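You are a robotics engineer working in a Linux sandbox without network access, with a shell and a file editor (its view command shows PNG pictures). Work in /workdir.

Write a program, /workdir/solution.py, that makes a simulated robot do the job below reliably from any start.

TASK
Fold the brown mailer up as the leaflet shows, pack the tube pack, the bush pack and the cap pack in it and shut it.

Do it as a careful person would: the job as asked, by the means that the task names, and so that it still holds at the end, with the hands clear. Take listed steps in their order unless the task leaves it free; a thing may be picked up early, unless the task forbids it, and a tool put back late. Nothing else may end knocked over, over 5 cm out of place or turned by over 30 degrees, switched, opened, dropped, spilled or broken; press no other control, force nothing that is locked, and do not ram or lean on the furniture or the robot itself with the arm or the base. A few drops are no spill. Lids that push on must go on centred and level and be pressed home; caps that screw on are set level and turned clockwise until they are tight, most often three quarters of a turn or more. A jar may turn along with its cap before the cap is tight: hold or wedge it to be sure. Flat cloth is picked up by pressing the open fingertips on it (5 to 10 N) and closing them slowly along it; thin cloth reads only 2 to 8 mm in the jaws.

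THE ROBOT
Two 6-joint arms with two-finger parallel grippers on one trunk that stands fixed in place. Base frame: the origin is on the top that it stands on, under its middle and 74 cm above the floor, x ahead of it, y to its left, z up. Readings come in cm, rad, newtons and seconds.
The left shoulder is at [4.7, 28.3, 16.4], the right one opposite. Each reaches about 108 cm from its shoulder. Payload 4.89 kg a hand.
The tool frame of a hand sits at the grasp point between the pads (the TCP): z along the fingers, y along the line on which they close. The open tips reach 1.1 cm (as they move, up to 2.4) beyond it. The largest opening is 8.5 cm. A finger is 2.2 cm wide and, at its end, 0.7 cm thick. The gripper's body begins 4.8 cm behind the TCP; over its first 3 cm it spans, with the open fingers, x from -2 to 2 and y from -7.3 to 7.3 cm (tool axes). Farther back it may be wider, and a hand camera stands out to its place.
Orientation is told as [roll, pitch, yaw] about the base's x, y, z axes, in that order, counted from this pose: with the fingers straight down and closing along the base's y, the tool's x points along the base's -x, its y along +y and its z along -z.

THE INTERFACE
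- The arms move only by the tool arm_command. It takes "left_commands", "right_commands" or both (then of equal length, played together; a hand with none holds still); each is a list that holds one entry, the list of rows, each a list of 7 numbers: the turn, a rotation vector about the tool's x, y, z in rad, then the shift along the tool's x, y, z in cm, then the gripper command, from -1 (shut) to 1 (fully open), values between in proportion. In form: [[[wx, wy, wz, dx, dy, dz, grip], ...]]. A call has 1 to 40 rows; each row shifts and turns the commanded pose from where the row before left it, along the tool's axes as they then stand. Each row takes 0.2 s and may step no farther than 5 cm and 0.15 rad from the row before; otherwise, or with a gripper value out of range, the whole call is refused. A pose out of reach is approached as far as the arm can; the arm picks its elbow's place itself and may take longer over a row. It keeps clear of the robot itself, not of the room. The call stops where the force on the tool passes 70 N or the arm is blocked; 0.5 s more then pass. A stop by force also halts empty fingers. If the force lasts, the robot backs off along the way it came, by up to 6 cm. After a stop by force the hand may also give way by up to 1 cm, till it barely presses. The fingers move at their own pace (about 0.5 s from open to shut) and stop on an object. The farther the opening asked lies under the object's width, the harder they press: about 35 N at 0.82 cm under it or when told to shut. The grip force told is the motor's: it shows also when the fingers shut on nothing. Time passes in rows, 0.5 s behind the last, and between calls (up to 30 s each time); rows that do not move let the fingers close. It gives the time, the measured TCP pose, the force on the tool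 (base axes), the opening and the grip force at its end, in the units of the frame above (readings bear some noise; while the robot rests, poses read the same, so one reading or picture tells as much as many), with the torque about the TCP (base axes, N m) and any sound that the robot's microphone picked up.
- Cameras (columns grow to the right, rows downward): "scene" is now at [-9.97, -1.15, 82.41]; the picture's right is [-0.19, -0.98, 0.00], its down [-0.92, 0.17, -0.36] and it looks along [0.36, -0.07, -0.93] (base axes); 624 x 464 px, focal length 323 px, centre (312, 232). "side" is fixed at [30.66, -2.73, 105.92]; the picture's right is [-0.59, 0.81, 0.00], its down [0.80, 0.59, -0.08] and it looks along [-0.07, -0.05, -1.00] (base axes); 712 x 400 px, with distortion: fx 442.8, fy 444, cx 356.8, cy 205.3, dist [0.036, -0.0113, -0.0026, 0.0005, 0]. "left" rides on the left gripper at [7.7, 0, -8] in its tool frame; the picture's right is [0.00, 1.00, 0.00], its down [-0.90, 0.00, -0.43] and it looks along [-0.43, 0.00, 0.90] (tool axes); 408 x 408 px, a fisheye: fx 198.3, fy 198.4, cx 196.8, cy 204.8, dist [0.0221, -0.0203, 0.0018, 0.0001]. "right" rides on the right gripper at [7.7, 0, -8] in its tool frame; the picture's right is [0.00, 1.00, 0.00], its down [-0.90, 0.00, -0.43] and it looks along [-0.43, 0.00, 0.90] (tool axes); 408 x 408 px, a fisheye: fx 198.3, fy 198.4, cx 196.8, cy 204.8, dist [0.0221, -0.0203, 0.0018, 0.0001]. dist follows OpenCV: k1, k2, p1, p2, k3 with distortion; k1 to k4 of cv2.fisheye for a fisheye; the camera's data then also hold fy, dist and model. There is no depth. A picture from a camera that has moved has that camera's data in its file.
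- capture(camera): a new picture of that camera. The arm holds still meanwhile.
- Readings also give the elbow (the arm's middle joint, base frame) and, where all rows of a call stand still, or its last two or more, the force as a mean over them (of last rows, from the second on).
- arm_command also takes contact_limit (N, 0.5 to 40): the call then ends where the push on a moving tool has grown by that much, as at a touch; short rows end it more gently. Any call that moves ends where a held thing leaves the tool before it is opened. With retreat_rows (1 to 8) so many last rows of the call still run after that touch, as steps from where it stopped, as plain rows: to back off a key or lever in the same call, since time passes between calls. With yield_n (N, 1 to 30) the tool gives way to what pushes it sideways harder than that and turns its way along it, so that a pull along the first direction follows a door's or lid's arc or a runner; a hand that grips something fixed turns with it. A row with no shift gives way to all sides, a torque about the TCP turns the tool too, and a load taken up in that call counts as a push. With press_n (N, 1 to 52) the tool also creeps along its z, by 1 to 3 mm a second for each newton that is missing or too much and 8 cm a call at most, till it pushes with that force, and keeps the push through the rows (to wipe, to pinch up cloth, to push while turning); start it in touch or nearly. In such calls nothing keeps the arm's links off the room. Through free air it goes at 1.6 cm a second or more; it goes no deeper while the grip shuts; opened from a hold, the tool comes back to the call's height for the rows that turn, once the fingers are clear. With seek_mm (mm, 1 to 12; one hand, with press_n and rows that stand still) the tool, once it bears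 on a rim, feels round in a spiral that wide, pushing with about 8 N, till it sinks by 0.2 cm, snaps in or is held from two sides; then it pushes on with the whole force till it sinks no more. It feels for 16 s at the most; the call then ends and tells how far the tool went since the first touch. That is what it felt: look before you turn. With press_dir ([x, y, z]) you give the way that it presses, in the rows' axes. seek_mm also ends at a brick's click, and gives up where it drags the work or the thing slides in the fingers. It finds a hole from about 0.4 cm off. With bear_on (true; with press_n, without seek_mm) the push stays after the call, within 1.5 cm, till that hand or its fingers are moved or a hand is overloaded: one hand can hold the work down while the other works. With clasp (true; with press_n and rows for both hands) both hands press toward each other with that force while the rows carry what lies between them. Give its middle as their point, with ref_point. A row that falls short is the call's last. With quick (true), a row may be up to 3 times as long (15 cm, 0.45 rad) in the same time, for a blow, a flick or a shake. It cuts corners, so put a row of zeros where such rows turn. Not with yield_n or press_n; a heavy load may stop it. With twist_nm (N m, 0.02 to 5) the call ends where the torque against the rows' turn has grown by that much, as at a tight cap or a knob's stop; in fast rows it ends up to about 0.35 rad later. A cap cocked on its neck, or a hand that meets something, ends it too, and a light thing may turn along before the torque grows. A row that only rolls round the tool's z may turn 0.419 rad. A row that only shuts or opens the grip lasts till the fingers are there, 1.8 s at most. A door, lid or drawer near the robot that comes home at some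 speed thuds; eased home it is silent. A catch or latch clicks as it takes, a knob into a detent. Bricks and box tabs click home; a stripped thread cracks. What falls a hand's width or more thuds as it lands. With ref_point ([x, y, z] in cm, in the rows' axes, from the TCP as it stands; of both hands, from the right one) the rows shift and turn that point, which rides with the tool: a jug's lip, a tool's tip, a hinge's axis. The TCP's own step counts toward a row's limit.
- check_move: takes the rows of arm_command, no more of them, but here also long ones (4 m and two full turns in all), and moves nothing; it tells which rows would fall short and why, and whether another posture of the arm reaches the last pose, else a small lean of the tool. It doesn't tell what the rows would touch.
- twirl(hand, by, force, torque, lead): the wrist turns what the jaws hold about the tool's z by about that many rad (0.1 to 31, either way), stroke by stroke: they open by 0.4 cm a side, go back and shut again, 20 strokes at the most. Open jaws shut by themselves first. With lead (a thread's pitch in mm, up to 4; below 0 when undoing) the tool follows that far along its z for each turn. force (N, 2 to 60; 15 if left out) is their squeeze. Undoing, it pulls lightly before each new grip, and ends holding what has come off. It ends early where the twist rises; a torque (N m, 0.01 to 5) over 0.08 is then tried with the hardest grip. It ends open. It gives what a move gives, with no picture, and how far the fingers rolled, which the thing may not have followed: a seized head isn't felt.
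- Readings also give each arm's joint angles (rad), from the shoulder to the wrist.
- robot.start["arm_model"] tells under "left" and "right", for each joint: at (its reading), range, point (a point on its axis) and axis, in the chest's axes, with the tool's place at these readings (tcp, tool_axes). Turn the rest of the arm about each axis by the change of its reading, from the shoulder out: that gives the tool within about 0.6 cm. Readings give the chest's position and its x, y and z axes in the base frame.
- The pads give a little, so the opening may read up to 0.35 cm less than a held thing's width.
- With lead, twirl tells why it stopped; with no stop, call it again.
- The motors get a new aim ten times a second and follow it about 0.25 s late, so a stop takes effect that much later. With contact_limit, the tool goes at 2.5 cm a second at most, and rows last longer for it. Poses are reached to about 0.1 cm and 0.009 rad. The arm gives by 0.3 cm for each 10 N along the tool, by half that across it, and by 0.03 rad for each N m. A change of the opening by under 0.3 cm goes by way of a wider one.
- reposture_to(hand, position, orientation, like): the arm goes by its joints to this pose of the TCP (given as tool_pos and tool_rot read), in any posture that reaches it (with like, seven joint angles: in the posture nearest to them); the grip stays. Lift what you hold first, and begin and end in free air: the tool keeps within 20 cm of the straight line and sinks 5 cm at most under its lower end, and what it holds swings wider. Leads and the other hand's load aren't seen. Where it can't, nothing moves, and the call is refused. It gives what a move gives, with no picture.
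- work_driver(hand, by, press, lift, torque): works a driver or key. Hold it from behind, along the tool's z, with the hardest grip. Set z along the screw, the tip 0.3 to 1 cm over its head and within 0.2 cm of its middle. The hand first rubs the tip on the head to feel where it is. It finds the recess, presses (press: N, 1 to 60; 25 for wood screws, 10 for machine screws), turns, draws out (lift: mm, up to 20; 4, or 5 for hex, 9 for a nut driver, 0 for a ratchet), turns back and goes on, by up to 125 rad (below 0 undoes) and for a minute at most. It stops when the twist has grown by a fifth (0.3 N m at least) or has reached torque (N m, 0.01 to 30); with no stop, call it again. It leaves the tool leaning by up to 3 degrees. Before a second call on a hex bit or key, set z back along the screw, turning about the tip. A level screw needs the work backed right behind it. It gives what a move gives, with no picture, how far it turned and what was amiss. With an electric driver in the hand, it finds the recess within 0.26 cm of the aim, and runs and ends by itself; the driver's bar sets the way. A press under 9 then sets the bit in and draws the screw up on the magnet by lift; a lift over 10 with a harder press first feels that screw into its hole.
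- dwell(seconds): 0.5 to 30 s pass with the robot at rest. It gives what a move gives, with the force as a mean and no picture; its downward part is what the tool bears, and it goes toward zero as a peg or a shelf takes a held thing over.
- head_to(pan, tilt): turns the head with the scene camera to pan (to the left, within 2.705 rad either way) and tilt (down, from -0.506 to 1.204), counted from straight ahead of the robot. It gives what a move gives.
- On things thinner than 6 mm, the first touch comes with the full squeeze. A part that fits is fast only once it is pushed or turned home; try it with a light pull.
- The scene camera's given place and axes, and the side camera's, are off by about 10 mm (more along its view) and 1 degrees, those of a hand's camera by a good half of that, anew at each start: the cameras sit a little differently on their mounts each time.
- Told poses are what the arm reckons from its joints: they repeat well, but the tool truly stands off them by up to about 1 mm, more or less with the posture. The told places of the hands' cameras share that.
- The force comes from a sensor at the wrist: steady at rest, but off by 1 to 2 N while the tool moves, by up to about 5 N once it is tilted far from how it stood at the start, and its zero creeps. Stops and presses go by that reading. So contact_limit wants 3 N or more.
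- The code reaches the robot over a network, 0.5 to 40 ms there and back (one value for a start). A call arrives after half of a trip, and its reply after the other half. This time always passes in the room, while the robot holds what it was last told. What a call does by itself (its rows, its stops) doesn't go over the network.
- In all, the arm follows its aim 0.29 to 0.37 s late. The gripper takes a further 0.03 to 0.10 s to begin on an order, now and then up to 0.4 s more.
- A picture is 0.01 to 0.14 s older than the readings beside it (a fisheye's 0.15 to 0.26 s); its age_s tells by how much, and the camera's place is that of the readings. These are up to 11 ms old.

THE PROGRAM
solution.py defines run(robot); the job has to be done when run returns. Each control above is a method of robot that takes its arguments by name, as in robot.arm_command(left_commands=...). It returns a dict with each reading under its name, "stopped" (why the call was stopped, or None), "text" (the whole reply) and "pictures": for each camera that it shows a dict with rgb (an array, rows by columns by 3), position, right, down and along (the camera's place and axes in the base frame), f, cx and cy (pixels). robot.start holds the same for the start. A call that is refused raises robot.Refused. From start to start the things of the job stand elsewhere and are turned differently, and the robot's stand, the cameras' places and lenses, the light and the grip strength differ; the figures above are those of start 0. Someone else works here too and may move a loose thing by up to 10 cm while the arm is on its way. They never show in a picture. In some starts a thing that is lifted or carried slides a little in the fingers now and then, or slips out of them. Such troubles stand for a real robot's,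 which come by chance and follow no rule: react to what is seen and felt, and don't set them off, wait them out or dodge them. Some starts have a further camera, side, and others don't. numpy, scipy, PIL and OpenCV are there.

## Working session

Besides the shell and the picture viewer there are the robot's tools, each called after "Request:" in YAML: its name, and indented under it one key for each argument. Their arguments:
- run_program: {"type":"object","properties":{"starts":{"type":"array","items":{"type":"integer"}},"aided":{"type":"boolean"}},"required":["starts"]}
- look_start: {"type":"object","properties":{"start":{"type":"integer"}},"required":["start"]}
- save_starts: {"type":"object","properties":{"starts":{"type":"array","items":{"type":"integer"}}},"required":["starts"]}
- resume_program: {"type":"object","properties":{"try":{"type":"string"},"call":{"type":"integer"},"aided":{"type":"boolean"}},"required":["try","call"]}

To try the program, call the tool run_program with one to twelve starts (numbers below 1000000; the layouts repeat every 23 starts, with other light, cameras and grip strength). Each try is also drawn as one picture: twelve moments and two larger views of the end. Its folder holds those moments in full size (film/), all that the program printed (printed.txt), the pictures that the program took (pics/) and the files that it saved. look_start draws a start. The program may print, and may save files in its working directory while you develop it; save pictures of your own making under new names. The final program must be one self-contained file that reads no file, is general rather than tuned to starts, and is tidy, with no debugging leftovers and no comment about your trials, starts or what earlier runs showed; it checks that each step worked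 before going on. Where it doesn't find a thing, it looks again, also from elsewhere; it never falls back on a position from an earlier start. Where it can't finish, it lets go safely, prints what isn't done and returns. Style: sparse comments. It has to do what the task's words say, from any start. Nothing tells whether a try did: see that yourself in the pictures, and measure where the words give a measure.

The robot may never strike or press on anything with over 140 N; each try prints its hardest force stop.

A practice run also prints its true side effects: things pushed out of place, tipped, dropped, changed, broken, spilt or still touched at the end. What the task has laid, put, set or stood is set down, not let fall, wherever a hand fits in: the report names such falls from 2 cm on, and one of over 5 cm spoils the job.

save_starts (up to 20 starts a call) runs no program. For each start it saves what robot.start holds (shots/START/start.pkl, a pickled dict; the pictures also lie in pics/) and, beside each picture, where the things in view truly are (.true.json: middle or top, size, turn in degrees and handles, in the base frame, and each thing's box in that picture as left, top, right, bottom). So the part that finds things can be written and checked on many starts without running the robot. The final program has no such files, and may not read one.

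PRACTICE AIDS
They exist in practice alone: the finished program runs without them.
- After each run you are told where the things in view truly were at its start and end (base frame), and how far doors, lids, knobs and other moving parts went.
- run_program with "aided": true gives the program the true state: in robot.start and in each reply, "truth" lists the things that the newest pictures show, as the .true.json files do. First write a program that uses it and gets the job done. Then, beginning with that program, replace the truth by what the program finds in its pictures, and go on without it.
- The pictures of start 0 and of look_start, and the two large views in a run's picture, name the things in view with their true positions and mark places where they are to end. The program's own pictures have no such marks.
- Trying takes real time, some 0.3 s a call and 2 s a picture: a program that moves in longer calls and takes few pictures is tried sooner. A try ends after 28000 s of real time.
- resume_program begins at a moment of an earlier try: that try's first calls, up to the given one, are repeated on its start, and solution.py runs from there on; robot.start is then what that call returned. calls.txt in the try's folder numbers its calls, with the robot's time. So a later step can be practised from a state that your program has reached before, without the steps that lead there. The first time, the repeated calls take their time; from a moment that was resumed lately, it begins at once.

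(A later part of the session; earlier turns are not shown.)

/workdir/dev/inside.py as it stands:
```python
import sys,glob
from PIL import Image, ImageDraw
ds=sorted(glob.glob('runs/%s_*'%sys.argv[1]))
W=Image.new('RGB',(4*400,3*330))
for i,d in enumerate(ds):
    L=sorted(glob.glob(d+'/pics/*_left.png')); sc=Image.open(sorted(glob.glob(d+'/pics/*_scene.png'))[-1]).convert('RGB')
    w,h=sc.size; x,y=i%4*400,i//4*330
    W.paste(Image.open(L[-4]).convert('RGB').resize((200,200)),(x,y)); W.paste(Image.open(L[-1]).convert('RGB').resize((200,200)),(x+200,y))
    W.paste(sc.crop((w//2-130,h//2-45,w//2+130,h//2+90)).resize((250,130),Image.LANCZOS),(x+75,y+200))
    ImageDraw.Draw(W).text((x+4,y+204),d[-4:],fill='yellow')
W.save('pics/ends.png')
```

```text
truly, at the end (base frame, cm): brown mailer middle [17.8, -0.1, 0.2], turned 90.0 degrees; tube pack middle [13.8, 0.1, 1.2], turned 90.0 degrees; brown mailer inside top [17.4, -0.1, 0.3], turned 90.0 degrees; bush pack middle [19.0, 3.7, 1.2], turned -89.0 degrees; cap pack middle [19.0, -4.4, 1.2], turned -92.0 degrees; brown mailer left wall top middle [17.7, -10.1, 6.7], turned to 89.8 degrees (shut 90.0, open 0.0); brown mailer right wall top middle [17.8, 10.0, 6.7], turned to 87.3 degrees (shut 90.0, open 0.0); brown mailer left front ear middle [21.3, -10.1, 3.5], turned to 89.5 degrees (shut 90.0, open 0.0); brown mailer right front ear middle [21.4, 9.9, 3.5], turned to 89.5 degrees (shut 90.0, open 0.0); brown mailer left outer wall middle [17.7, -10.4, 3.4], turned to 89.6 degrees (shut 90.0, open 0.0); brown mailer left lid wing middle [17.8, -9.3, 4.2], turned to 88.9 degrees (shut 90.0, open 0.0); brown mailer right outer wall middle [17.8, 10.3, 3.4], turned to 89.6 degrees (shut 90.0, open 0.0); brown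 mailer right lid wing middle [17.8, 9.2, 4.2], turned to 88.9 degrees (shut 90.0, open 0.0); brown mailer left inner wall middle [17.7, -9.7, 3.5], turned to 89.7 degrees (shut 90.0, open 0.0); brown mailer right inner wall middle [17.8, 9.6, 3.5], turned to 92.2 degrees (shut 90.0, open 0.0); brown mailer left back ear middle [14.5, -10.1, 3.2], turned to 89.5 degrees (shut 90.0, open 0.0)
truly, parts that move: brown mailer left front ear turns from 90 (shut) to 0 (open) degrees: -0 at the start, -23.4 to 147.6 on the way, 89.5 at the end; brown mailer left inner wall turns from 90 (shut) to 0 (open) degrees: 0 at the start, 0 to 143.4 on the way, 89.7 at the end; brown mailer left wall top turns from 90 (shut) to 0 (open) degrees: 0 at the start, -0.3 to 91.6 on the way, 89.8 at the end; brown mailer left outer wall turns from 90 (shut) to 0 (open) degrees: -0 at the start, -0.4 to 91.2 on the way, 89.6 at the end; brown mailer front wall turns from 90 (shut) to 0 (open) degrees: 0 at the start, -17.3 to 146.6 on the way, 84.3 at the end; brown mailer left back ear turns from 90 (shut) to 0 (open) degrees: 0 at the start, 0 to 130.2 on the way, 89.5 at the end; brown mailer right front ear turns from 90 (shut) to 0 (open) degrees: -0 at the start, -23.4 to 149.9 on the way, 89.5 at the end; brown mailer right outer wall turns from 90 (shut) to 0 (open) degrees: -0 at the start, -2.1 to 90.5 on the way, 89.6 at the end

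start 2016: the program ran to its end; ended at 631 s after 365 calls; force stops 0; side effects: none; picture: runs/093_start2016/film.png
truly, at the start (base frame, cm): brown mailer middle [28.3, -13.7, 0.2], turned 80.0 degrees; tube pack middle [26.8, -53.5, 0.9], turned -148.0 degrees; brown mailer inside top [27.9, -13.6, 0.3], turned 80.0 degrees; bush pack middle [14.6, 21.4, 0.9], turned -62.0 degrees; cap pack middle [30.8, 17.7, 0.9], turned 155.0 degrees; brown mailer right front ear middle [39.3, -2.7, 0.2], turned to -0.0 degrees (shut 90.0, open 0.0); brown mailer left front ear middle [35.1, -27.6, 0.2], turned to -0.0 degrees (shut 90.0, open 0.0); brown mailer left inner wall middle [24.8, -34.1, 0.2], turned to 0.0 degrees (shut 90.0, open 0.0); brown mailer front wall middle [37.3, -15.2, 0.2], turned to 0.0 degrees (shut 90.0, open 0.0); brown mailer left wall top middle [25.4, -30.6, 0.2], turned to 0.0 degrees (shut 90.0, open 0.0); brown mailer right inner wall middle [31.7, 6.7, 0.2], turned to 0.0 degrees (shut 90.0, open 0.0); brown mailer right wall top middle [31.1, 3.3, 0.2], turned to 0.0 degrees (shut 90.0, open 0.0); brown mailer right outer wall middle [30.5, -0.3, 0.2], turned to -0.0 degrees (shut 90.0, open 0.0); brown mailer left outer wall middle [26.0, -27.1, 0.2], turned to -0.0 degrees (shut 90.0, open 0.0); brown mailer left back ear middle [17.3, -24.6, 0.2], turned to 0.0 degrees (shut 90.0, open 0.0); brown mailer right back ear middle [21.5, 0.3, 0.2], turned to 0.0 degrees (shut 90.0, open 0.0)
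truly, at the end (base frame, cm): brown mailer middle [17.6, -0.1, 0.2], turned 91.0 degrees; tube pack middle [13.6, -0.4, 1.2], turned 91.0 degrees; brown mailer inside top [17.2, -0.1, 0.3], turned 91.0 degrees; bush pack middle [18.4, 4.2, 1.2], turned -88.0 degrees; cap pack middle [19.0, -4.8, 1.2], turned 89.0 degrees; brown mailer left wall top middle [17.8, -10.1, 6.7], turned to 88.0 degrees (shut 90.0, open 0.0); brown mailer right wall top middle [17.5, 9.9, 6.7], turned to 84.3 degrees (shut 90.0, open 0.0); brown mailer left front ear middle [21.4, -10.1, 3.5], turned to 89.5 degrees (shut 90.0, open 0.0); brown mailer right front ear middle [21.1, 10.0, 3.5], turned to 89.5 degrees (shut 90.0, open 0.0); brown mailer left outer wall middle [17.8, -10.5, 3.4], turned to 89.6 degrees (shut 90.0, open 0.0); brown mailer left lid wing middle [17.8, -9.3, 4.2], turned to 89.0 degrees (shut 90.0, open 0.0); brown mailer right outer wall middle [17.5, 10.3, 3.4], turned to 89.6 degrees (shut 90.0, open 0.0); brown mailer right lid wing middle [17.5, 9.1, 4.2], turned to 88.9 degrees (shut 90.0, open 0.0); brown mailer left inner wall middle [17.8, -9.7, 3.5], turned to 91.4 degrees (shut 90.0, open 0.0); brown mailer right inner wall middle [17.5, 9.5, 3.5], turned to 95.1 degrees (shut 90.0, open 0.0); brown mailer left back ear middle [14.6, -10.2, 3.2], turned to 89.5 degrees (shut 90.0, open 0.0)
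truly, parts that move: brown mailer right front ear turns from 90 (shut) to 0 (open) degrees: -0 at the start, -25.4 to 151 on the way, 89.5 at the end; brown mailer left front ear turns from 90 (shut) to 0 (open) degrees: -0 at the start, -25.4 to 149.9 on the way, 89.5 at the end; brown mailer left inner wall turns from 90 (shut) to 0 (open) degrees: 0 at the start, 0 to 142.9 on the way, 91.4 at the end; brown mailer front wall turns from 90 (shut) to 0 (open) degrees: 0 at the start, -18.5 to 147.3 on the way, 84.1 at the end; brown mailer left wall top turns from 90 (shut) to 0 (open) degrees: 0 at the start, -0.3 to 90.5 on the way, 88 at the end; brown mailer right inner wall turns from 90 (shut) to 0 (open) degrees: 0 at the start, 0 to 144.2 on the way, 95.1 at the end; brown mailer right wall top turns from 90 (shut) to 0 (open) degrees: 0 at the start, -0.3 to 91.6 on the way, 84.3 at the end; brown mailer right outer wall turns from 90 (shut) to 0 (open) degrees: -0 at the start, -2.3 to 90.4 on the way, 89.6 at the end

start 2017: the program ran to its end; ended at 783 s after 444 calls; force stops 0; side effects: none; picture: runs/093_start2017/film.png
truly, at the start (base frame, cm): brown mailer middle [21.5, -15.2, 0.2], turned 123.0 degrees; tube pack middle [27.4, -60.0, 0.9], turned -138.0 degrees; brown mailer inside top [21.1, -15.4, 0.3], turned 123.0 degrees; bush pack middle [23.0, 16.7, 0.9], turned 20.0 degrees; cap pack middle [9.1, 16.1, 0.9], turned 86.0 degrees; brown mailer left inner wall middle [32.6, -32.7, 0.2], turned to 0.0 degrees (shut 90.0, open 0.0); brown mailer front wall middle [29.2, -10.3, 0.2], turned to 0.0 degrees (shut 90.0, open 0.0); brown mailer left wall top middle [30.7, -29.7, 0.2], turned to 0.0 degrees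 (shut 90.0, open 0.0); brown mailer left front ear middle [35.9, -21.0, 0.2], turned to -0.0 degrees (shut 90.0, open 0.0); brown mailer right front ear middle [22.3, 0.3, 0.2], turned to -0.0 degrees (shut 90.0, open 0.0); brown mailer left outer wall middle [28.8, -26.7, 0.2], turned to -0.0 degrees (shut 90.0, open 0.0); brown mailer left back ear middle [20.6, -30.7, 0.2], turned to 0.0 degrees (shut 90.0, open 0.0); brown mailer right outer wall middle [14.2, -3.7, 0.2], turned to -0.0 degrees (shut 90.0, open 0.0); brown mailer right wall top middle [12.2, -0.7, 0.2], turned to 0.0 degrees (shut 90.0, open 0.0); brown mailer back wall middle [13.7, -20.1, 0.2], turned to -0.0 degrees (shut 90.0, open 0.0); brown mailer left lid wing middle [12.4, -34.8, 0.2], turned to 0.0 degrees (shut 90.0, open 0.0)
truly, at the end (base frame, cm): brown mailer middle [17.6, -0.2, 0.2], turned 90.0 degrees; tube pack middle [13.6, -0.2, 1.2], turned 90.0 degrees; brown mailer inside top [17.2, -0.2, 0.3], turned 90.0 degrees; bush pack middle [18.5, 4.6, 1.2], turned 91.0 degrees; cap pack middle [18.8, -4.4, 1.2], turned 90.0 degrees; brown mailer left wall top middle [17.5, -10.2, 6.7], turned to 89.4 degrees (shut 90.0, open 0.0); brown mailer right wall top middle [17.7, 9.8, 6.7], turned to 87.0 degrees (shut 90.0, open 0.0); brown mailer left front ear middle [21.1, -10.2, 3.5], turned to 89.5 degrees (shut 90.0, open 0.0); brown mailer right front ear middle [21.3, 9.8, 3.5], turned to 89.5 degrees (shut 90.0, open 0.0); brown mailer left outer wall middle [17.5, -10.5, 3.4], turned to 89.6 degrees (shut 90.0, open 0.0); brown mailer left lid wing middle [17.6, -9.4, 4.2], turned to 89.0 degrees (shut 90.0, open 0.0); brown mailer right outer wall middle [17.7, 10.2,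 3.4], turned to 89.6 degrees (shut 90.0, open 0.0); brown mailer right lid wing middle [17.7, 9.1, 4.2], turned to 88.9 degrees (shut 90.0, open 0.0); brown mailer left inner wall middle [17.5, -9.8, 3.5], turned to 90.0 degrees (shut 90.0, open 0.0); brown mailer right inner wall middle [17.7, 9.5, 3.5], turned to 92.5 degrees (shut 90.0, open 0.0); brown mailer left back ear middle [14.3, -10.2, 3.2], turned to 89.5 degrees (shut 90.0, open 0.0)
truly, parts that move: brown mailer left inner wall turns from 90 (shut) to 0 (open) degrees: 0 at the start, 0 to 144.2 on the way, 90 at the end; brown mailer front wall turns from 90 (shut) to 0 (open) degrees: 0 at the start, -17.7 to 146.5 on the way, 84.2 at the end; brown mailer left wall top turns from 90 (shut) to 0 (open) degrees: 0 at the start, -0.3 to 92.1 on the way, 89.4 at the end; brown mailer left front ear turns from 90 (shut) to 0 (open) degrees: -0 at the start, -23.2 to 151.4 on the way, 89.5 at the end; brown mailer right front ear turns from 90 (shut) to 0 (open) degrees: -0 at the start, -23.2 to 149 on the way, 89.5 at the end; brown mailer left outer wall turns from 90 (shut) to 0 (open) degrees: -0 at the start, -0 to 90.4 on the way, 89.6 at the end; brown mailer left back ear turns from 90 (shut) to 0 (open) degrees: 0 at the start, 0 to 130.7 on the way, 89.5 at the end; brown mailer right outer wall turns from 90 (shut) to 0 (open) degrees: -0 at the start, -1.9 to 90.5 on the way, 89.6 at the end

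start 2018: the program ran to its end; ended at 614 s after 365 calls; force stops 0; side effects: none; picture: runs/093_start2018/film.png
truly, at the start (base frame, cm): brown mailer middle [25.8, -3.8, 0.2], turned 67.0 degrees; tube pack middle [29.8, -36.4, 0.9], turned 143.0 degrees; brown mailer inside top [25.4, -3.6, 0.3], turned 67.0 degrees; bush pack middle [35.4, 41.0, 0.9], turned 173.0 degrees; cap pack middle [17.9, 31.2, 0.9], turned -173.0 degrees; brown mailer front wall middle [34.2, -7.3, 0.2], turned to 0.0 degrees (shut 90.0, open 0.0); brown mailer right front ear middle [39.0, 4.4, 0.2], turned to -0.0 degrees (shut 90.0, open 0.0); brown mailer left front ear middle [29.2, -18.9, 0.2], turned to -0.0 degrees (shut 90.0, open 0.0); brown mailer right outer wall middle [31.0, 8.8, 0.2], turned to -0.0 degrees (shut 90.0, open 0.0); brown mailer left outer wall middle [20.5, -16.3, 0.2], turned to -0.0 degrees (shut 90.0, open 0.0); brown mailer right inner wall middle [33.8, 15.4, 0.2], turned to 0.0 degrees (shut 90.0, open 0.0); brown mailer right wall top middle [32.4, 12.1, 0.2], turned to 0.0 degrees (shut 90.0, open 0.0)
truly, at the end (base frame, cm): brown mailer middle [17.5, -0.3, 0.2], turned 90.0 degrees; tube pack middle [13.5, -0.3, 1.2], turned 90.0 degrees; brown mailer inside top [17.1, -0.3, 0.3], turned 90.0 degrees; bush pack middle [18.5, 4.4, 1.2], turned -90.0 degrees; cap pack middle [18.7, -4.8, 1.2], turned -91.0 degrees; brown mailer left wall top middle [17.4, -10.3, 6.7], turned to 90.0 degrees (shut 90.0, open 0.0); brown mailer right wall top middle [17.6, 9.7, 6.7], turned to 87.2 degrees (shut 90.0, open 0.0); brown mailer left front ear middle [21.0, -10.3, 3.5], turned to 89.5 degrees (shut 90.0, open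 0.0); brown mailer right front ear middle [21.1, 9.7, 3.5], turned to 89.5 degrees (shut 90.0, open 0.0); brown mailer left outer wall middle [17.4, -10.6, 3.4], turned to 89.6 degrees (shut 90.0, open 0.0); brown mailer left lid wing middle [17.4, -9.5, 4.1], turned to 88.8 degrees (shut 90.0, open 0.0); brown mailer right outer wall middle [17.6, 10.1, 3.4], turned to 89.6 degrees (shut 90.0, open 0.0); brown mailer right lid wing middle [17.5, 9.0, 4.1], turned to 88.9 degrees (shut 90.0, open 0.0); brown mailer left inner wall middle [17.4, -9.9, 3.5], turned to 89.6 degrees (shut 90.0, open 0.0); brown mailer right inner wall middle [17.6, 9.4, 3.5], turned to 92.4 degrees (shut 90.0, open 0.0); brown mailer left back ear middle [14.2, -10.3, 3.2], turned to 89.5 degrees (shut 90.0, open 0.0)
truly, parts that move: brown mailer front wall turns from 90 (shut) to 0 (open) degrees: 0 at the start, -16.1 to 146.6 on the way, 84.3 at the end; brown mailer right front ear turns from 90 (shut) to 0 (open) degrees: -0 at the start, -23.6 to 149.3 on the way, 89.5 at the end; brown mailer left front ear turns from 90 (shut) to 0 (open) degrees: -0 at the start, -23.6 to 152 on the way, 89.5 at the end; brown mailer right outer wall turns from 90 (shut) to 0 (open) degrees: -0 at the start, -0.1 to 90.5 on the way, 89.6 at the end; brown mailer left outer wall turns from 90 (shut) to 0 (open) degrees: -0 at the start, -1.3 to 90.4 on the way, 89.6 at the end; brown mailer right inner wall turns from 90 (shut) to 0 (open) degrees: 0 at the start, 0 to 142 on the way, 92.4 at the end; brown mailer right wall top turns from 90 (shut) to 0 (open) degrees: 0 at the start, -0.1 to 92.4 on the way, 87.2 at the end; brown mailer right back ear turns from 90 (shut) to 0 (open) degrees: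 0 at the start, 0 to 127 on the way, 89.5 at the end

start 2019: the program ran to its end; ended at 773 s after 451 calls; force stops 0; side effects: none; picture: runs/093_start2019/film.png
truly, at the start (base frame, cm): brown mailer middle [15.3, 12.6, 0.2], turned -89.0 degrees; tube pack middle [24.0, 43.8, 0.9], turned 179.0 degrees; brown mailer inside top [15.7, 12.6, 0.3], turned -89.0 degrees; bush pack middle [19.2, -30.7, 0.9], turned 74.0 degrees; cap pack middle [31.7, -16.2, 0.9], turned 1.0 degrees; leaflet middle [59.3, 13.3, 13.3], turned -90.0 degrees; brown mailer right lid wing middle [33.8, 1.4, 0.2], turned to 0.0 degrees (shut 90.0, open 0.0); brown mailer tuck flap middle [42.1, 13.2, 0.2], turned to -0.0 degrees (shut 90.0, open 0.0); supply carton middle [63.5, -41.0, 5.0], turned -94.0 degrees; brown mailer left lid wing middle [33.3, 24.6, 0.2], turned to 0.0 degrees (shut 90.0, open 0.0); brown mailer lid middle [33.5, 13.0, 0.2], turned to -0.0 degrees (shut 90.0, open 0.0); bench bin middle [63.5, 61.0, 3.0], turned -87.0 degrees; brown mailer right back ear middle [24.6, 0.2, 0.2], turned to 0.0 degrees (shut 90.0, open 0.0); brown mailer left back ear middle [24.1, 25.4, 0.2], turned to 0.0 degrees (shut 90.0, open 0.0)
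truly, at the end (base frame, cm): brown mailer middle [17.5, -0.2, 0.2], turned 90.0 degrees; tube pack middle [13.5, 0.2, 1.2], turned -90.0 degrees; brown mailer inside top [17.1, -0.2, 0.3], turned 90.0 degrees; cap pack middle [18.8, -4.6, 1.2], turned -91.0 degrees; leaflet middle [59.3, 13.3, 13.3], turned -90.0 degrees; brown mailer left wall top middle [17.6, -10.2, 6.7], turned to 88.5 degrees (shut 90.0, open 0.0); supply carton middle [63.5, -41.0, 5.0], turned -94.0 degrees; brown mailer right wall top middle [17.5, 9.9, 6.7], turned to 85.8 degrees (shut 90.0, open 0.0); brown mailer left front ear middle [21.2, -10.2, 3.5], turned to 89.5 degrees (shut 90.0, open 0.0); brown mailer right front ear middle [21.1, 9.9, 3.5], turned to 89.5 degrees (shut 90.0, open 0.0); brown mailer left outer wall middle [17.6, -10.5, 3.4], turned to 89.6 degrees (shut 90.0, open 0.0); brown mailer left lid wing middle [17.5, -9.4, 4.1], turned to 88.8 degrees (shut 90.0, open 0.0); brown mailer right outer wall middle [17.5, 10.2, 3.4], turned to 89.6 degrees (shut 90.0, open 0.0); brown mailer right lid wing middle [17.4, 9.1, 4.1], turned to 88.8 degrees (shut 90.0, open 0.0); brown mailer left inner wall middle [17.6, -9.8, 3.5], turned to 91.1 degrees (shut 90.0, open 0.0); brown mailer right inner wall middle [17.5, 9.5, 3.5], turned to 93.8 degrees (shut 90.0, open 0.0)
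truly, parts that move: brown mailer right lid wing turns from 90 (shut) to 0 (open) degrees: 0 at the start, -0.1 to 96.6 on the way, 88.8 at the end; brown mailer tuck flap turns from 90 (shut) to 0 (open) degrees: -0 at the start, -0 to 110 on the way, 89.2 at the end; brown mailer left lid wing turns from 90 (shut) to 0 (open) degrees: 0 at the start, 0 to 97.1 on the way, 88.8 at the end; brown mailer lid turns from 90 (shut) to 0 (open) degrees: -0 at the start, -0.8 to 90.1 on the way, 90.1 at the end; brown mailer right back ear turns from 90 (shut) to 0 (open) degrees: 0 at the start, -0.2 to 128.9 on the way, 89.5 at the end; brown mailer left back ear turns from 90 (shut) to 0 (open) degrees: 0 at the start, 0 to 131.4 on the way, 89.5 at the end; brown mailer back wall turns from 90 (shut) to 0 (open) degrees: -0 at the start, -0.3 to 137.2 on the way, 91.2 at the end; brown mailer right inner wall turns from 90 (shut) to 0 (open) degrees: 0 at the start, 0 to 144.6 on the way, 93.8 at the end

start 2020: the program ran to its end; ended at 626 s after 361 calls; force stops 0; side effects: none; picture: runs/093_start2020/film.png
truly, at the start (base frame, cm): brown mailer middle [20.8, -0.7, 0.2], turned 92.0 degrees; tube pack middle [23.4, -35.9, 0.9], turned 176.0 degrees; brown mailer inside top [20.4, -0.8, 0.3], turned 92.0 degrees; bush pack middle [31.1, 32.9, 0.9], turned 94.0 degrees; cap pack middle [8.5, 29.1, 0.9], turned 14.0 degrees; brown mailer left front ear middle [30.2, -13.1, 0.2], turned to -0.0 degrees (shut 90.0, open 0.0); brown mailer front wall middle [29.9, -0.5, 0.2], turned to 0.0 degrees (shut 90.0, open 0.0); brown mailer right front ear middle [29.4, 12.2, 0.2], turned to -0.0 degrees (shut 90.0, open 0.0); brown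 mailer right inner wall middle [20.1, 20.0, 0.2], turned to 0.0 degrees (shut 90.0, open 0.0)
truly, at the end (base frame, cm): brown mailer middle [17.7, 0.0, 0.2], turned 91.0 degrees; tube pack middle [13.7, 0.0, 1.2], turned 91.0 degrees; brown mailer inside top [17.3, 0.0, 0.3], turned 91.0 degrees; bush pack middle [18.8, 4.7, 1.2], turned -88.0 degrees; cap pack middle [18.8, -3.9, 1.2], turned -89.0 degrees; brown mailer left wall top middle [17.8, -10.1, 6.7], turned to 87.9 degrees (shut 90.0, open 0.0); brown mailer right wall top middle [17.6, 10.0, 6.7], turned to 84.5 degrees (shut 90.0, open 0.0); brown mailer left front ear middle [21.4, -10.0, 3.5], turned to 89.5 degrees (shut 90.0, open 0.0); brown mailer right front ear middle [21.2, 10.0, 3.5], turned to 89.5 degrees (shut 90.0, open 0.0); brown mailer left outer wall middle [17.8, -10.4, 3.4], turned to 89.6 degrees (shut 90.0, open 0.0); brown mailer left lid wing middle [17.8, -9.3, 4.2], turned to 88.8 degrees (shut 90.0, open 0.0); brown mailer right outer wall middle [17.6, 10.3, 3.4], turned to 89.6 degrees (shut 90.0, open 0.0); brown mailer right lid wing middle [17.6, 9.2, 4.1], turned to 89.0 degrees (shut 90.0, open 0.0); brown mailer left inner wall middle [17.8, -9.7, 3.5], turned to 91.7 degrees (shut 90.0, open 0.0); brown mailer right inner wall middle [17.6, 9.6, 3.5], turned to 94.9 degrees (shut 90.0, open 0.0); brown mailer left back ear middle [14.6, -10.1, 3.2], turned to 89.5 degrees (shut 90.0, open 0.0)
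truly, parts that move: brown mailer left front ear turns from 90 (shut) to 0 (open) degrees: -0 at the start, -25.9 to 147.6 on the way, 89.5 at the end; brown mailer front wall turns from 90 (shut) to 0 (open) degrees: 0 at the start, -17.2 to 147.5 on the way, 84.1 at the end; brown mailer right front ear turns from 90 (shut) to 0 (open) degrees: -0 at the start, -25.9 to 149.7 on the way, 89.5 at the end; brown mailer right inner wall turns from 90 (shut) to 0 (open) degrees: 0 at the start, 0 to 142.6 on the way, 94.9 at the end; brown mailer left wall top turns from 90 (shut) to 0 (open) degrees: 0 at the start, -0.4 to 90.4 on the way, 87.9 at the end; brown mailer left outer wall turns from 90 (shut) to 0 (open) degrees: -0 at the start, -0 to 90.7 on the way, 89.6 at the end; brown mailer left inner wall turns from 90 (shut) to 0 (open) degrees: 0 at the start, 0 to 144.4 on the way, 91.7 at the end; brown mailer right wall top turns from 90 (shut) to 0 (open) degrees: 0 at the start, -0.3 to 90.1 on the way, 84.5 at the end

start 2021: the program ran to its end; ended at 784 s after 445 calls; force stops 1, the hardest at 70 N; side effects: none; picture: runs/093_start2021/film.png
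truly, at the start (base frame, cm): brown mailer middle [14.5, 8.3, 0.2], turned -81.0 degrees; tube pack middle [27.1, 36.3, 0.9], turned 84.0 degrees; brown mailer inside top [14.9, 8.4, 0.3], turned -81.0 degrees; bush pack middle [29.8, -13.9, 0.9], turned 74.0 degrees; cap pack middle [14.6, -28.3, 0.9], turned 18.0 degrees; leaflet middle [57.0, 14.0, 13.3], turned -94.0 degrees; supply carton middle [63.5, -41.0, 5.0], turned -94.0 degrees; bench bin middle [63.5, 61.0, 3.0], turned -87.0 degrees; brown mailer right lid wing middle [34.4, -0.1, 0.2], turned to 0.0 degrees (shut 90.0, open 0.0); brown mailer tuck flap middle [41.0, 12.7, 0.2], turned to -0.0 degrees (shut 90.0, open 0.0); brown mailer right back ear middle [25.5, -2.6, 0.2], turned to 0.0 degrees (shut 90.0, open 0.0)
truly, at the end (base frame, cm): brown mailer middle [17.8, -0.1, 0.2], turned 90.0 degrees; tube pack middle [13.8, 0.0, 1.2], turned -90.0 degrees; brown mailer inside top [17.4, -0.1, 0.3], turned 90.0 degrees; bush pack middle [18.7, 4.5, 1.2], turned 93.0 degrees; cap pack middle [19.1, -4.5, 1.2], turned -91.0 degrees; leaflet middle [57.0, 14.0, 13.3], turned -94.0 degrees; brown mailer right wall top middle [17.8, 10.0, 6.7], turned to 84.1 degrees (shut 90.0, open 0.0); brown mailer left wall top middle [17.9, -10.1, 6.7], turned to 87.8 degrees (shut 90.0, open 0.0); brown mailer left front ear middle [21.5, -10.1, 3.5], turned to 89.5 degrees (shut 90.0, open 0.0); brown mailer right front ear middle [21.4, 10.0, 3.5], turned to 89.5 degrees (shut 90.0, open 0.0); supply carton middle [63.5, -41.0, 5.0], turned -94.0 degrees; brown mailer left outer wall middle [17.9, -10.4, 3.4], turned to 89.6 degrees (shut 90.0, open 0.0); brown mailer right outer wall middle [17.8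, 10.3, 3.4], turned to 89.6 degrees (shut 90.0, open 0.0); brown mailer left lid wing middle [17.9, -9.3, 4.2], turned to 89.0 degrees (shut 90.0, open 0.0); brown mailer right lid wing middle [17.8, 9.2, 4.2], turned to 89.0 degrees (shut 90.0, open 0.0); brown mailer right inner wall middle [17.8, 9.6, 3.5], turned to 95.3 degrees (shut 90.0, open 0.0)
truly, parts that move: brown mailer right lid wing turns from 90 (shut) to 0 (open) degrees: 0 at the start, 0 to 96.6 on the way, 89 at the end; brown mailer tuck flap turns from 90 (shut) to 0 (open) degrees: -0 at the start, -0 to 106.2 on the way, 90 at the end; brown mailer right back ear turns from 90 (shut) to 0 (open) degrees: 0 at the start, 0 to 129 on the way, 89.5 at the end; brown mailer left lid wing turns from 90 (shut) to 0 (open) degrees: 0 at the start, 0 to 97.3 on the way, 89 at the end; brown mailer lid turns from 90 (shut) to 0 (open) degrees: -0 at the start, -0.1 to 89.1 on the way, 89.1 at the end; brown mailer back wall turns from 90 (shut) to 0 (open) degrees: -0 at the start, -0.1 to 137.4 on the way, 91.1 at the end; brown mailer left back ear turns from 90 (shut) to 0 (open) degrees: 0 at the start, -0.4 to 130.8 on the way, 89.5 at the end; brown mailer right inner wall turns from 90 (shut) to 0 (open) degrees: 0 at the start, 0 to 144.2 on the way, 95.3 at the end

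start 2022: the program ran to its end; ended at 660 s after 360 calls; force stops 0; side effects: none; picture: runs/093_start2022/film.png
truly, at the start (base frame, cm): brown mailer middle [27.4, -4.3, 0.2], turned 116.0 degrees; tube pack middle [25.0, -44.5, 0.9], turned 5.0 degrees; brown mailer inside top [27.1, -4.5, 0.3], turned 116.0 degrees; bush pack middle [4.4, 23.5, 0.9], turned 28.0 degrees; cap pack middle [18.6, 29.6, 0.9], turned 84.0 degrees; brown mailer left front ear middle [41.1, -11.6, 0.2], turned to -0.0 degrees (shut 90.0, open 0.0); brown mailer left inner wall middle [36.6, -22.9, 0.2], turned to 0.0 degrees (shut 90.0, open 0.0); brown mailer left wall top middle [35.0, -19.7, 0.2], turned to 0.0 degrees (shut 90.0, open 0.0); brown mailer left outer wall middle [33.4, -16.5, 0.2], turned to -0.0 degrees (shut 90.0, open 0.0); brown mailer right front ear middle [29.9, 11.0, 0.2], turned to -0.0 degrees (shut 90.0, open 0.0); brown mailer front wall middle [35.6, -0.3, 0.2], turned to 0.0 degrees (shut 90.0, open 0.0); brown mailer left back ear middle [24.9, -19.6, 0.2], turned to 0.0 degrees (shut 90.0, open 0.0)
truly, at the end (base frame, cm): brown mailer middle [17.1, -0.1, 0.2], turned 91.0 degrees; tube pack middle [13.1, 0.0, 1.2], turned -89.0 degrees; brown mailer inside top [16.7, -0.1, 0.3], turned 91.0 degrees; bush pack middle [17.8, -3.8, 1.2], turned -89.0 degrees; cap pack middle [17.9, 4.3, 1.2], turned -87.0 degrees; brown mailer left wall top middle [17.2, -10.1, 6.7], turned to 89.0 degrees (shut 90.0, open 0.0); brown mailer left front ear middle [20.8, -10.0, 3.5], turned to 89.5 degrees (shut 90.0, open 0.0); brown mailer right wall top middle [17.0, 10.0, 6.7], turned to 86.7 degrees (shut 90.0, open 0.0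); brown mailer right front ear middle [20.6, 10.0, 3.5], turned to 89.5 degrees (shut 90.0, open 0.0); brown mailer left outer wall middle [17.2, -10.4, 3.4], turned to 89.6 degrees (shut 90.0, open 0.0); brown mailer left lid wing middle [17.2, -9.3, 4.1], turned to 88.9 degrees (shut 90.0, open 0.0); brown mailer right outer wall middle [17.0, 10.3, 3.4], turned to 89.6 degrees (shut 90.0, open 0.0); brown mailer left inner wall middle [17.2, -9.7, 3.5], turned to 90.5 degrees (shut 90.0, open 0.0); brown mailer right lid wing middle [17.0, 9.2, 4.1], turned to 88.9 degrees (shut 90.0, open 0.0); brown mailer right inner wall middle [17.0, 9.6, 3.5], turned to 92.9 degrees (shut 90.0, open 0.0); brown mailer left back ear middle [14.0, -10.1, 3.2], turned to 89.5 degrees (shut 90.0, open 0.0)
truly, parts that move: brown mailer left front ear turns from 90 (shut) to 0 (open) degrees: -0 at the start, -26.1 to 147.3 on the way, 89.5 at the end; brown mailer left inner wall turns from 90 (shut) to 0 (open) degrees: 0 at the start, 0 to 142 on the way, 90.5 at the end; brown mailer left wall top turns from 90 (shut) to 0 (open) degrees: 0 at the start, -0.3 to 92.6 on the way, 89 at the end; brown mailer left outer wall turns from 90 (shut) to 0 (open) degrees: -0 at the start, -0 to 90.5 on the way, 89.6 at the end; brown mailer right front ear turns from 90 (shut) to 0 (open) degrees: -0 at the start, -26.1 to 148.6 on the way, 89.5 at the end; brown mailer front wall turns from 90 (shut) to 0 (open) degrees: 0 at the start, -17.8 to 147.5 on the way, 84.2 at the end; brown mailer left back ear turns from 90 (shut) to 0 (open) degrees: 0 at the start, 0 to 133.4 on the way, 89.5 at the end; brown mailer right wall top turns from 90 (shut) to 0 (open) degrees: 0 at the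 start, -0.2 to 93.5 on the way, 86.7 at the end

start 2023: the program ran to its end; ended at 680 s after 403 calls; force stops 0; side effects: none; picture: runs/093_start2023/film.png
truly, at the start (base frame, cm): brown mailer middle [24.3, 2.3, 0.2], turned 98.0 degrees; tube pack middle [22.5, -30.3, 0.9], turned 122.0 degrees; brown mailer inside top [23.9, 2.2, 0.3], turned 98.0 degrees; bush pack middle [19.7, 36.3, 0.9], turned 66.0 degrees; cap pack middle [32.7, 33.8, 0.9], turned -84.0 degrees; brown mailer left front ear middle [35.0, -8.9, 0.2], turned to -0.0 degrees (shut 90.0, open 0.0); brown mailer front wall middle [33.3, 3.6, 0.2], turned to 0.0 degrees (shut 90.0, open 0.0); brown mailer left wall top middle [26.7, -14.7, 0.2], turned to 0.0 degrees (shut 90.0, open 0.0); brown mailer left outer wall middle [26.2, -11.2, 0.2], turned to -0.0 degrees (shut 90.0, open 0.0); brown mailer left inner wall middle [27.2, -18.2, 0.2], turned to 0.0 degrees (shut 90.0, open 0.0)
truly, at the end (base frame, cm): brown mailer middle [17.7, -0.1, 0.2], turned 91.0 degrees; tube pack middle [13.7, -0.4, 1.2], turned -89.0 degrees; brown mailer inside top [17.3, -0.2, 0.3], turned 91.0 degrees; bush pack middle [18.6, 4.1, 1.2], turned -87.0 degrees; cap pack middle [18.7, -4.6, 1.2], turned -91.0 degrees; brown mailer left wall top middle [17.9, -10.2, 6.7], turned to 88.7 degrees (shut 90.0, open 0.0); brown mailer left front ear middle [21.5, -10.1, 3.5], turned to 89.5 degrees (shut 90.0, open 0.0); brown mailer right wall top middle [17.4, 9.9, 6.7], turned to 85.3 degrees (shut 90.0, open 0.0); brown mailer right front ear middle [21.0, 9.9, 3.5], turned to 89.5 degrees (shut 90.0, open 0.0); brown mailer left outer wall middle [17.9, -10.5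, 3.4], turned to 89.6 degrees (shut 90.0, open 0.0); brown mailer left lid wing middle [17.9, -9.4, 4.2], turned to 89.0 degrees (shut 90.0, open 0.0); brown mailer left inner wall middle [17.9, -9.8, 3.5], turned to 90.7 degrees (shut 90.0, open 0.0); brown mailer right outer wall middle [17.4, 10.2, 3.4], turned to 89.6 degrees (shut 90.0, open 0.0); brown mailer right lid wing middle [17.4, 9.1, 4.2], turned to 89.0 degrees (shut 90.0, open 0.0); brown mailer right inner wall middle [17.4, 9.5, 3.5], turned to 94.1 degrees (shut 90.0, open 0.0); brown mailer left back ear middle [14.7, -10.2, 3.2], turned to 89.5 degrees (shut 90.0, open 0.0)
truly, parts that move: brown mailer left front ear turns from 90 (shut) to 0 (open) degrees: -0 at the start, -24.5 to 148.4 on the way, 89.5 at the end; brown mailer front wall turns from 90 (shut) to 0 (open) degrees: 0 at the start, -16.9 to 147 on the way, 84.2 at the end; brown mailer left wall top turns from 90 (shut) to 0 (open) degrees: 0 at the start, -0.4 to 91 on the way, 88.7 at the end; brown mailer left outer wall turns from 90 (shut) to 0 (open) degrees: -0 at the start, -0 to 90.5 on the way, 89.6 at the end; brown mailer left inner wall turns from 90 (shut) to 0 (open) degrees: 0 at the start, 0 to 143.6 on the way, 90.7 at the end; brown mailer right front ear turns from 90 (shut) to 0 (open) degrees: -0 at the start, -24.5 to 150.3 on the way, 89.5 at the end; brown mailer right outer wall turns from 90 (shut) to 0 (open) degrees: -0 at the start, -2 to 90.5 on the way, 89.6 at the end; brown mailer right wall top turns from 90 (shut) to 0 (open) degrees: 0 at the start, -4.4 to 91.9 on the way, 85.3 at the end
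```

```bash
cd /workdir && python3 dev/inside.py 093 && for d in runs/093_*; do echo "$d: $(cat $d/printed.txt | head -5)"; done; ls runs/093_start2021; grep -n -i -E "stop|force" runs/093_start2021/calls.txt | head -20; head -5 runs/093_start2021/calls.txt
```

```text
runs/093_start2012: 
runs/093_start2013: 
runs/093_start2014: 
runs/093_start2015: 
runs/093_start2016: 
runs/093_start2017: 
runs/093_start2018: 
runs/093_start2019: 
runs/093_start2020: 
runs/093_start2021: 
runs/093_start2022: 
runs/093_start2023: 
calls.txt
film
film.png
pics
printed.txt
solution.py
1 1.1 s head_to
2 4.6 s arm_command
3 5.7 s dwell
4 5.7 s capture
5 5.9 s capture
```

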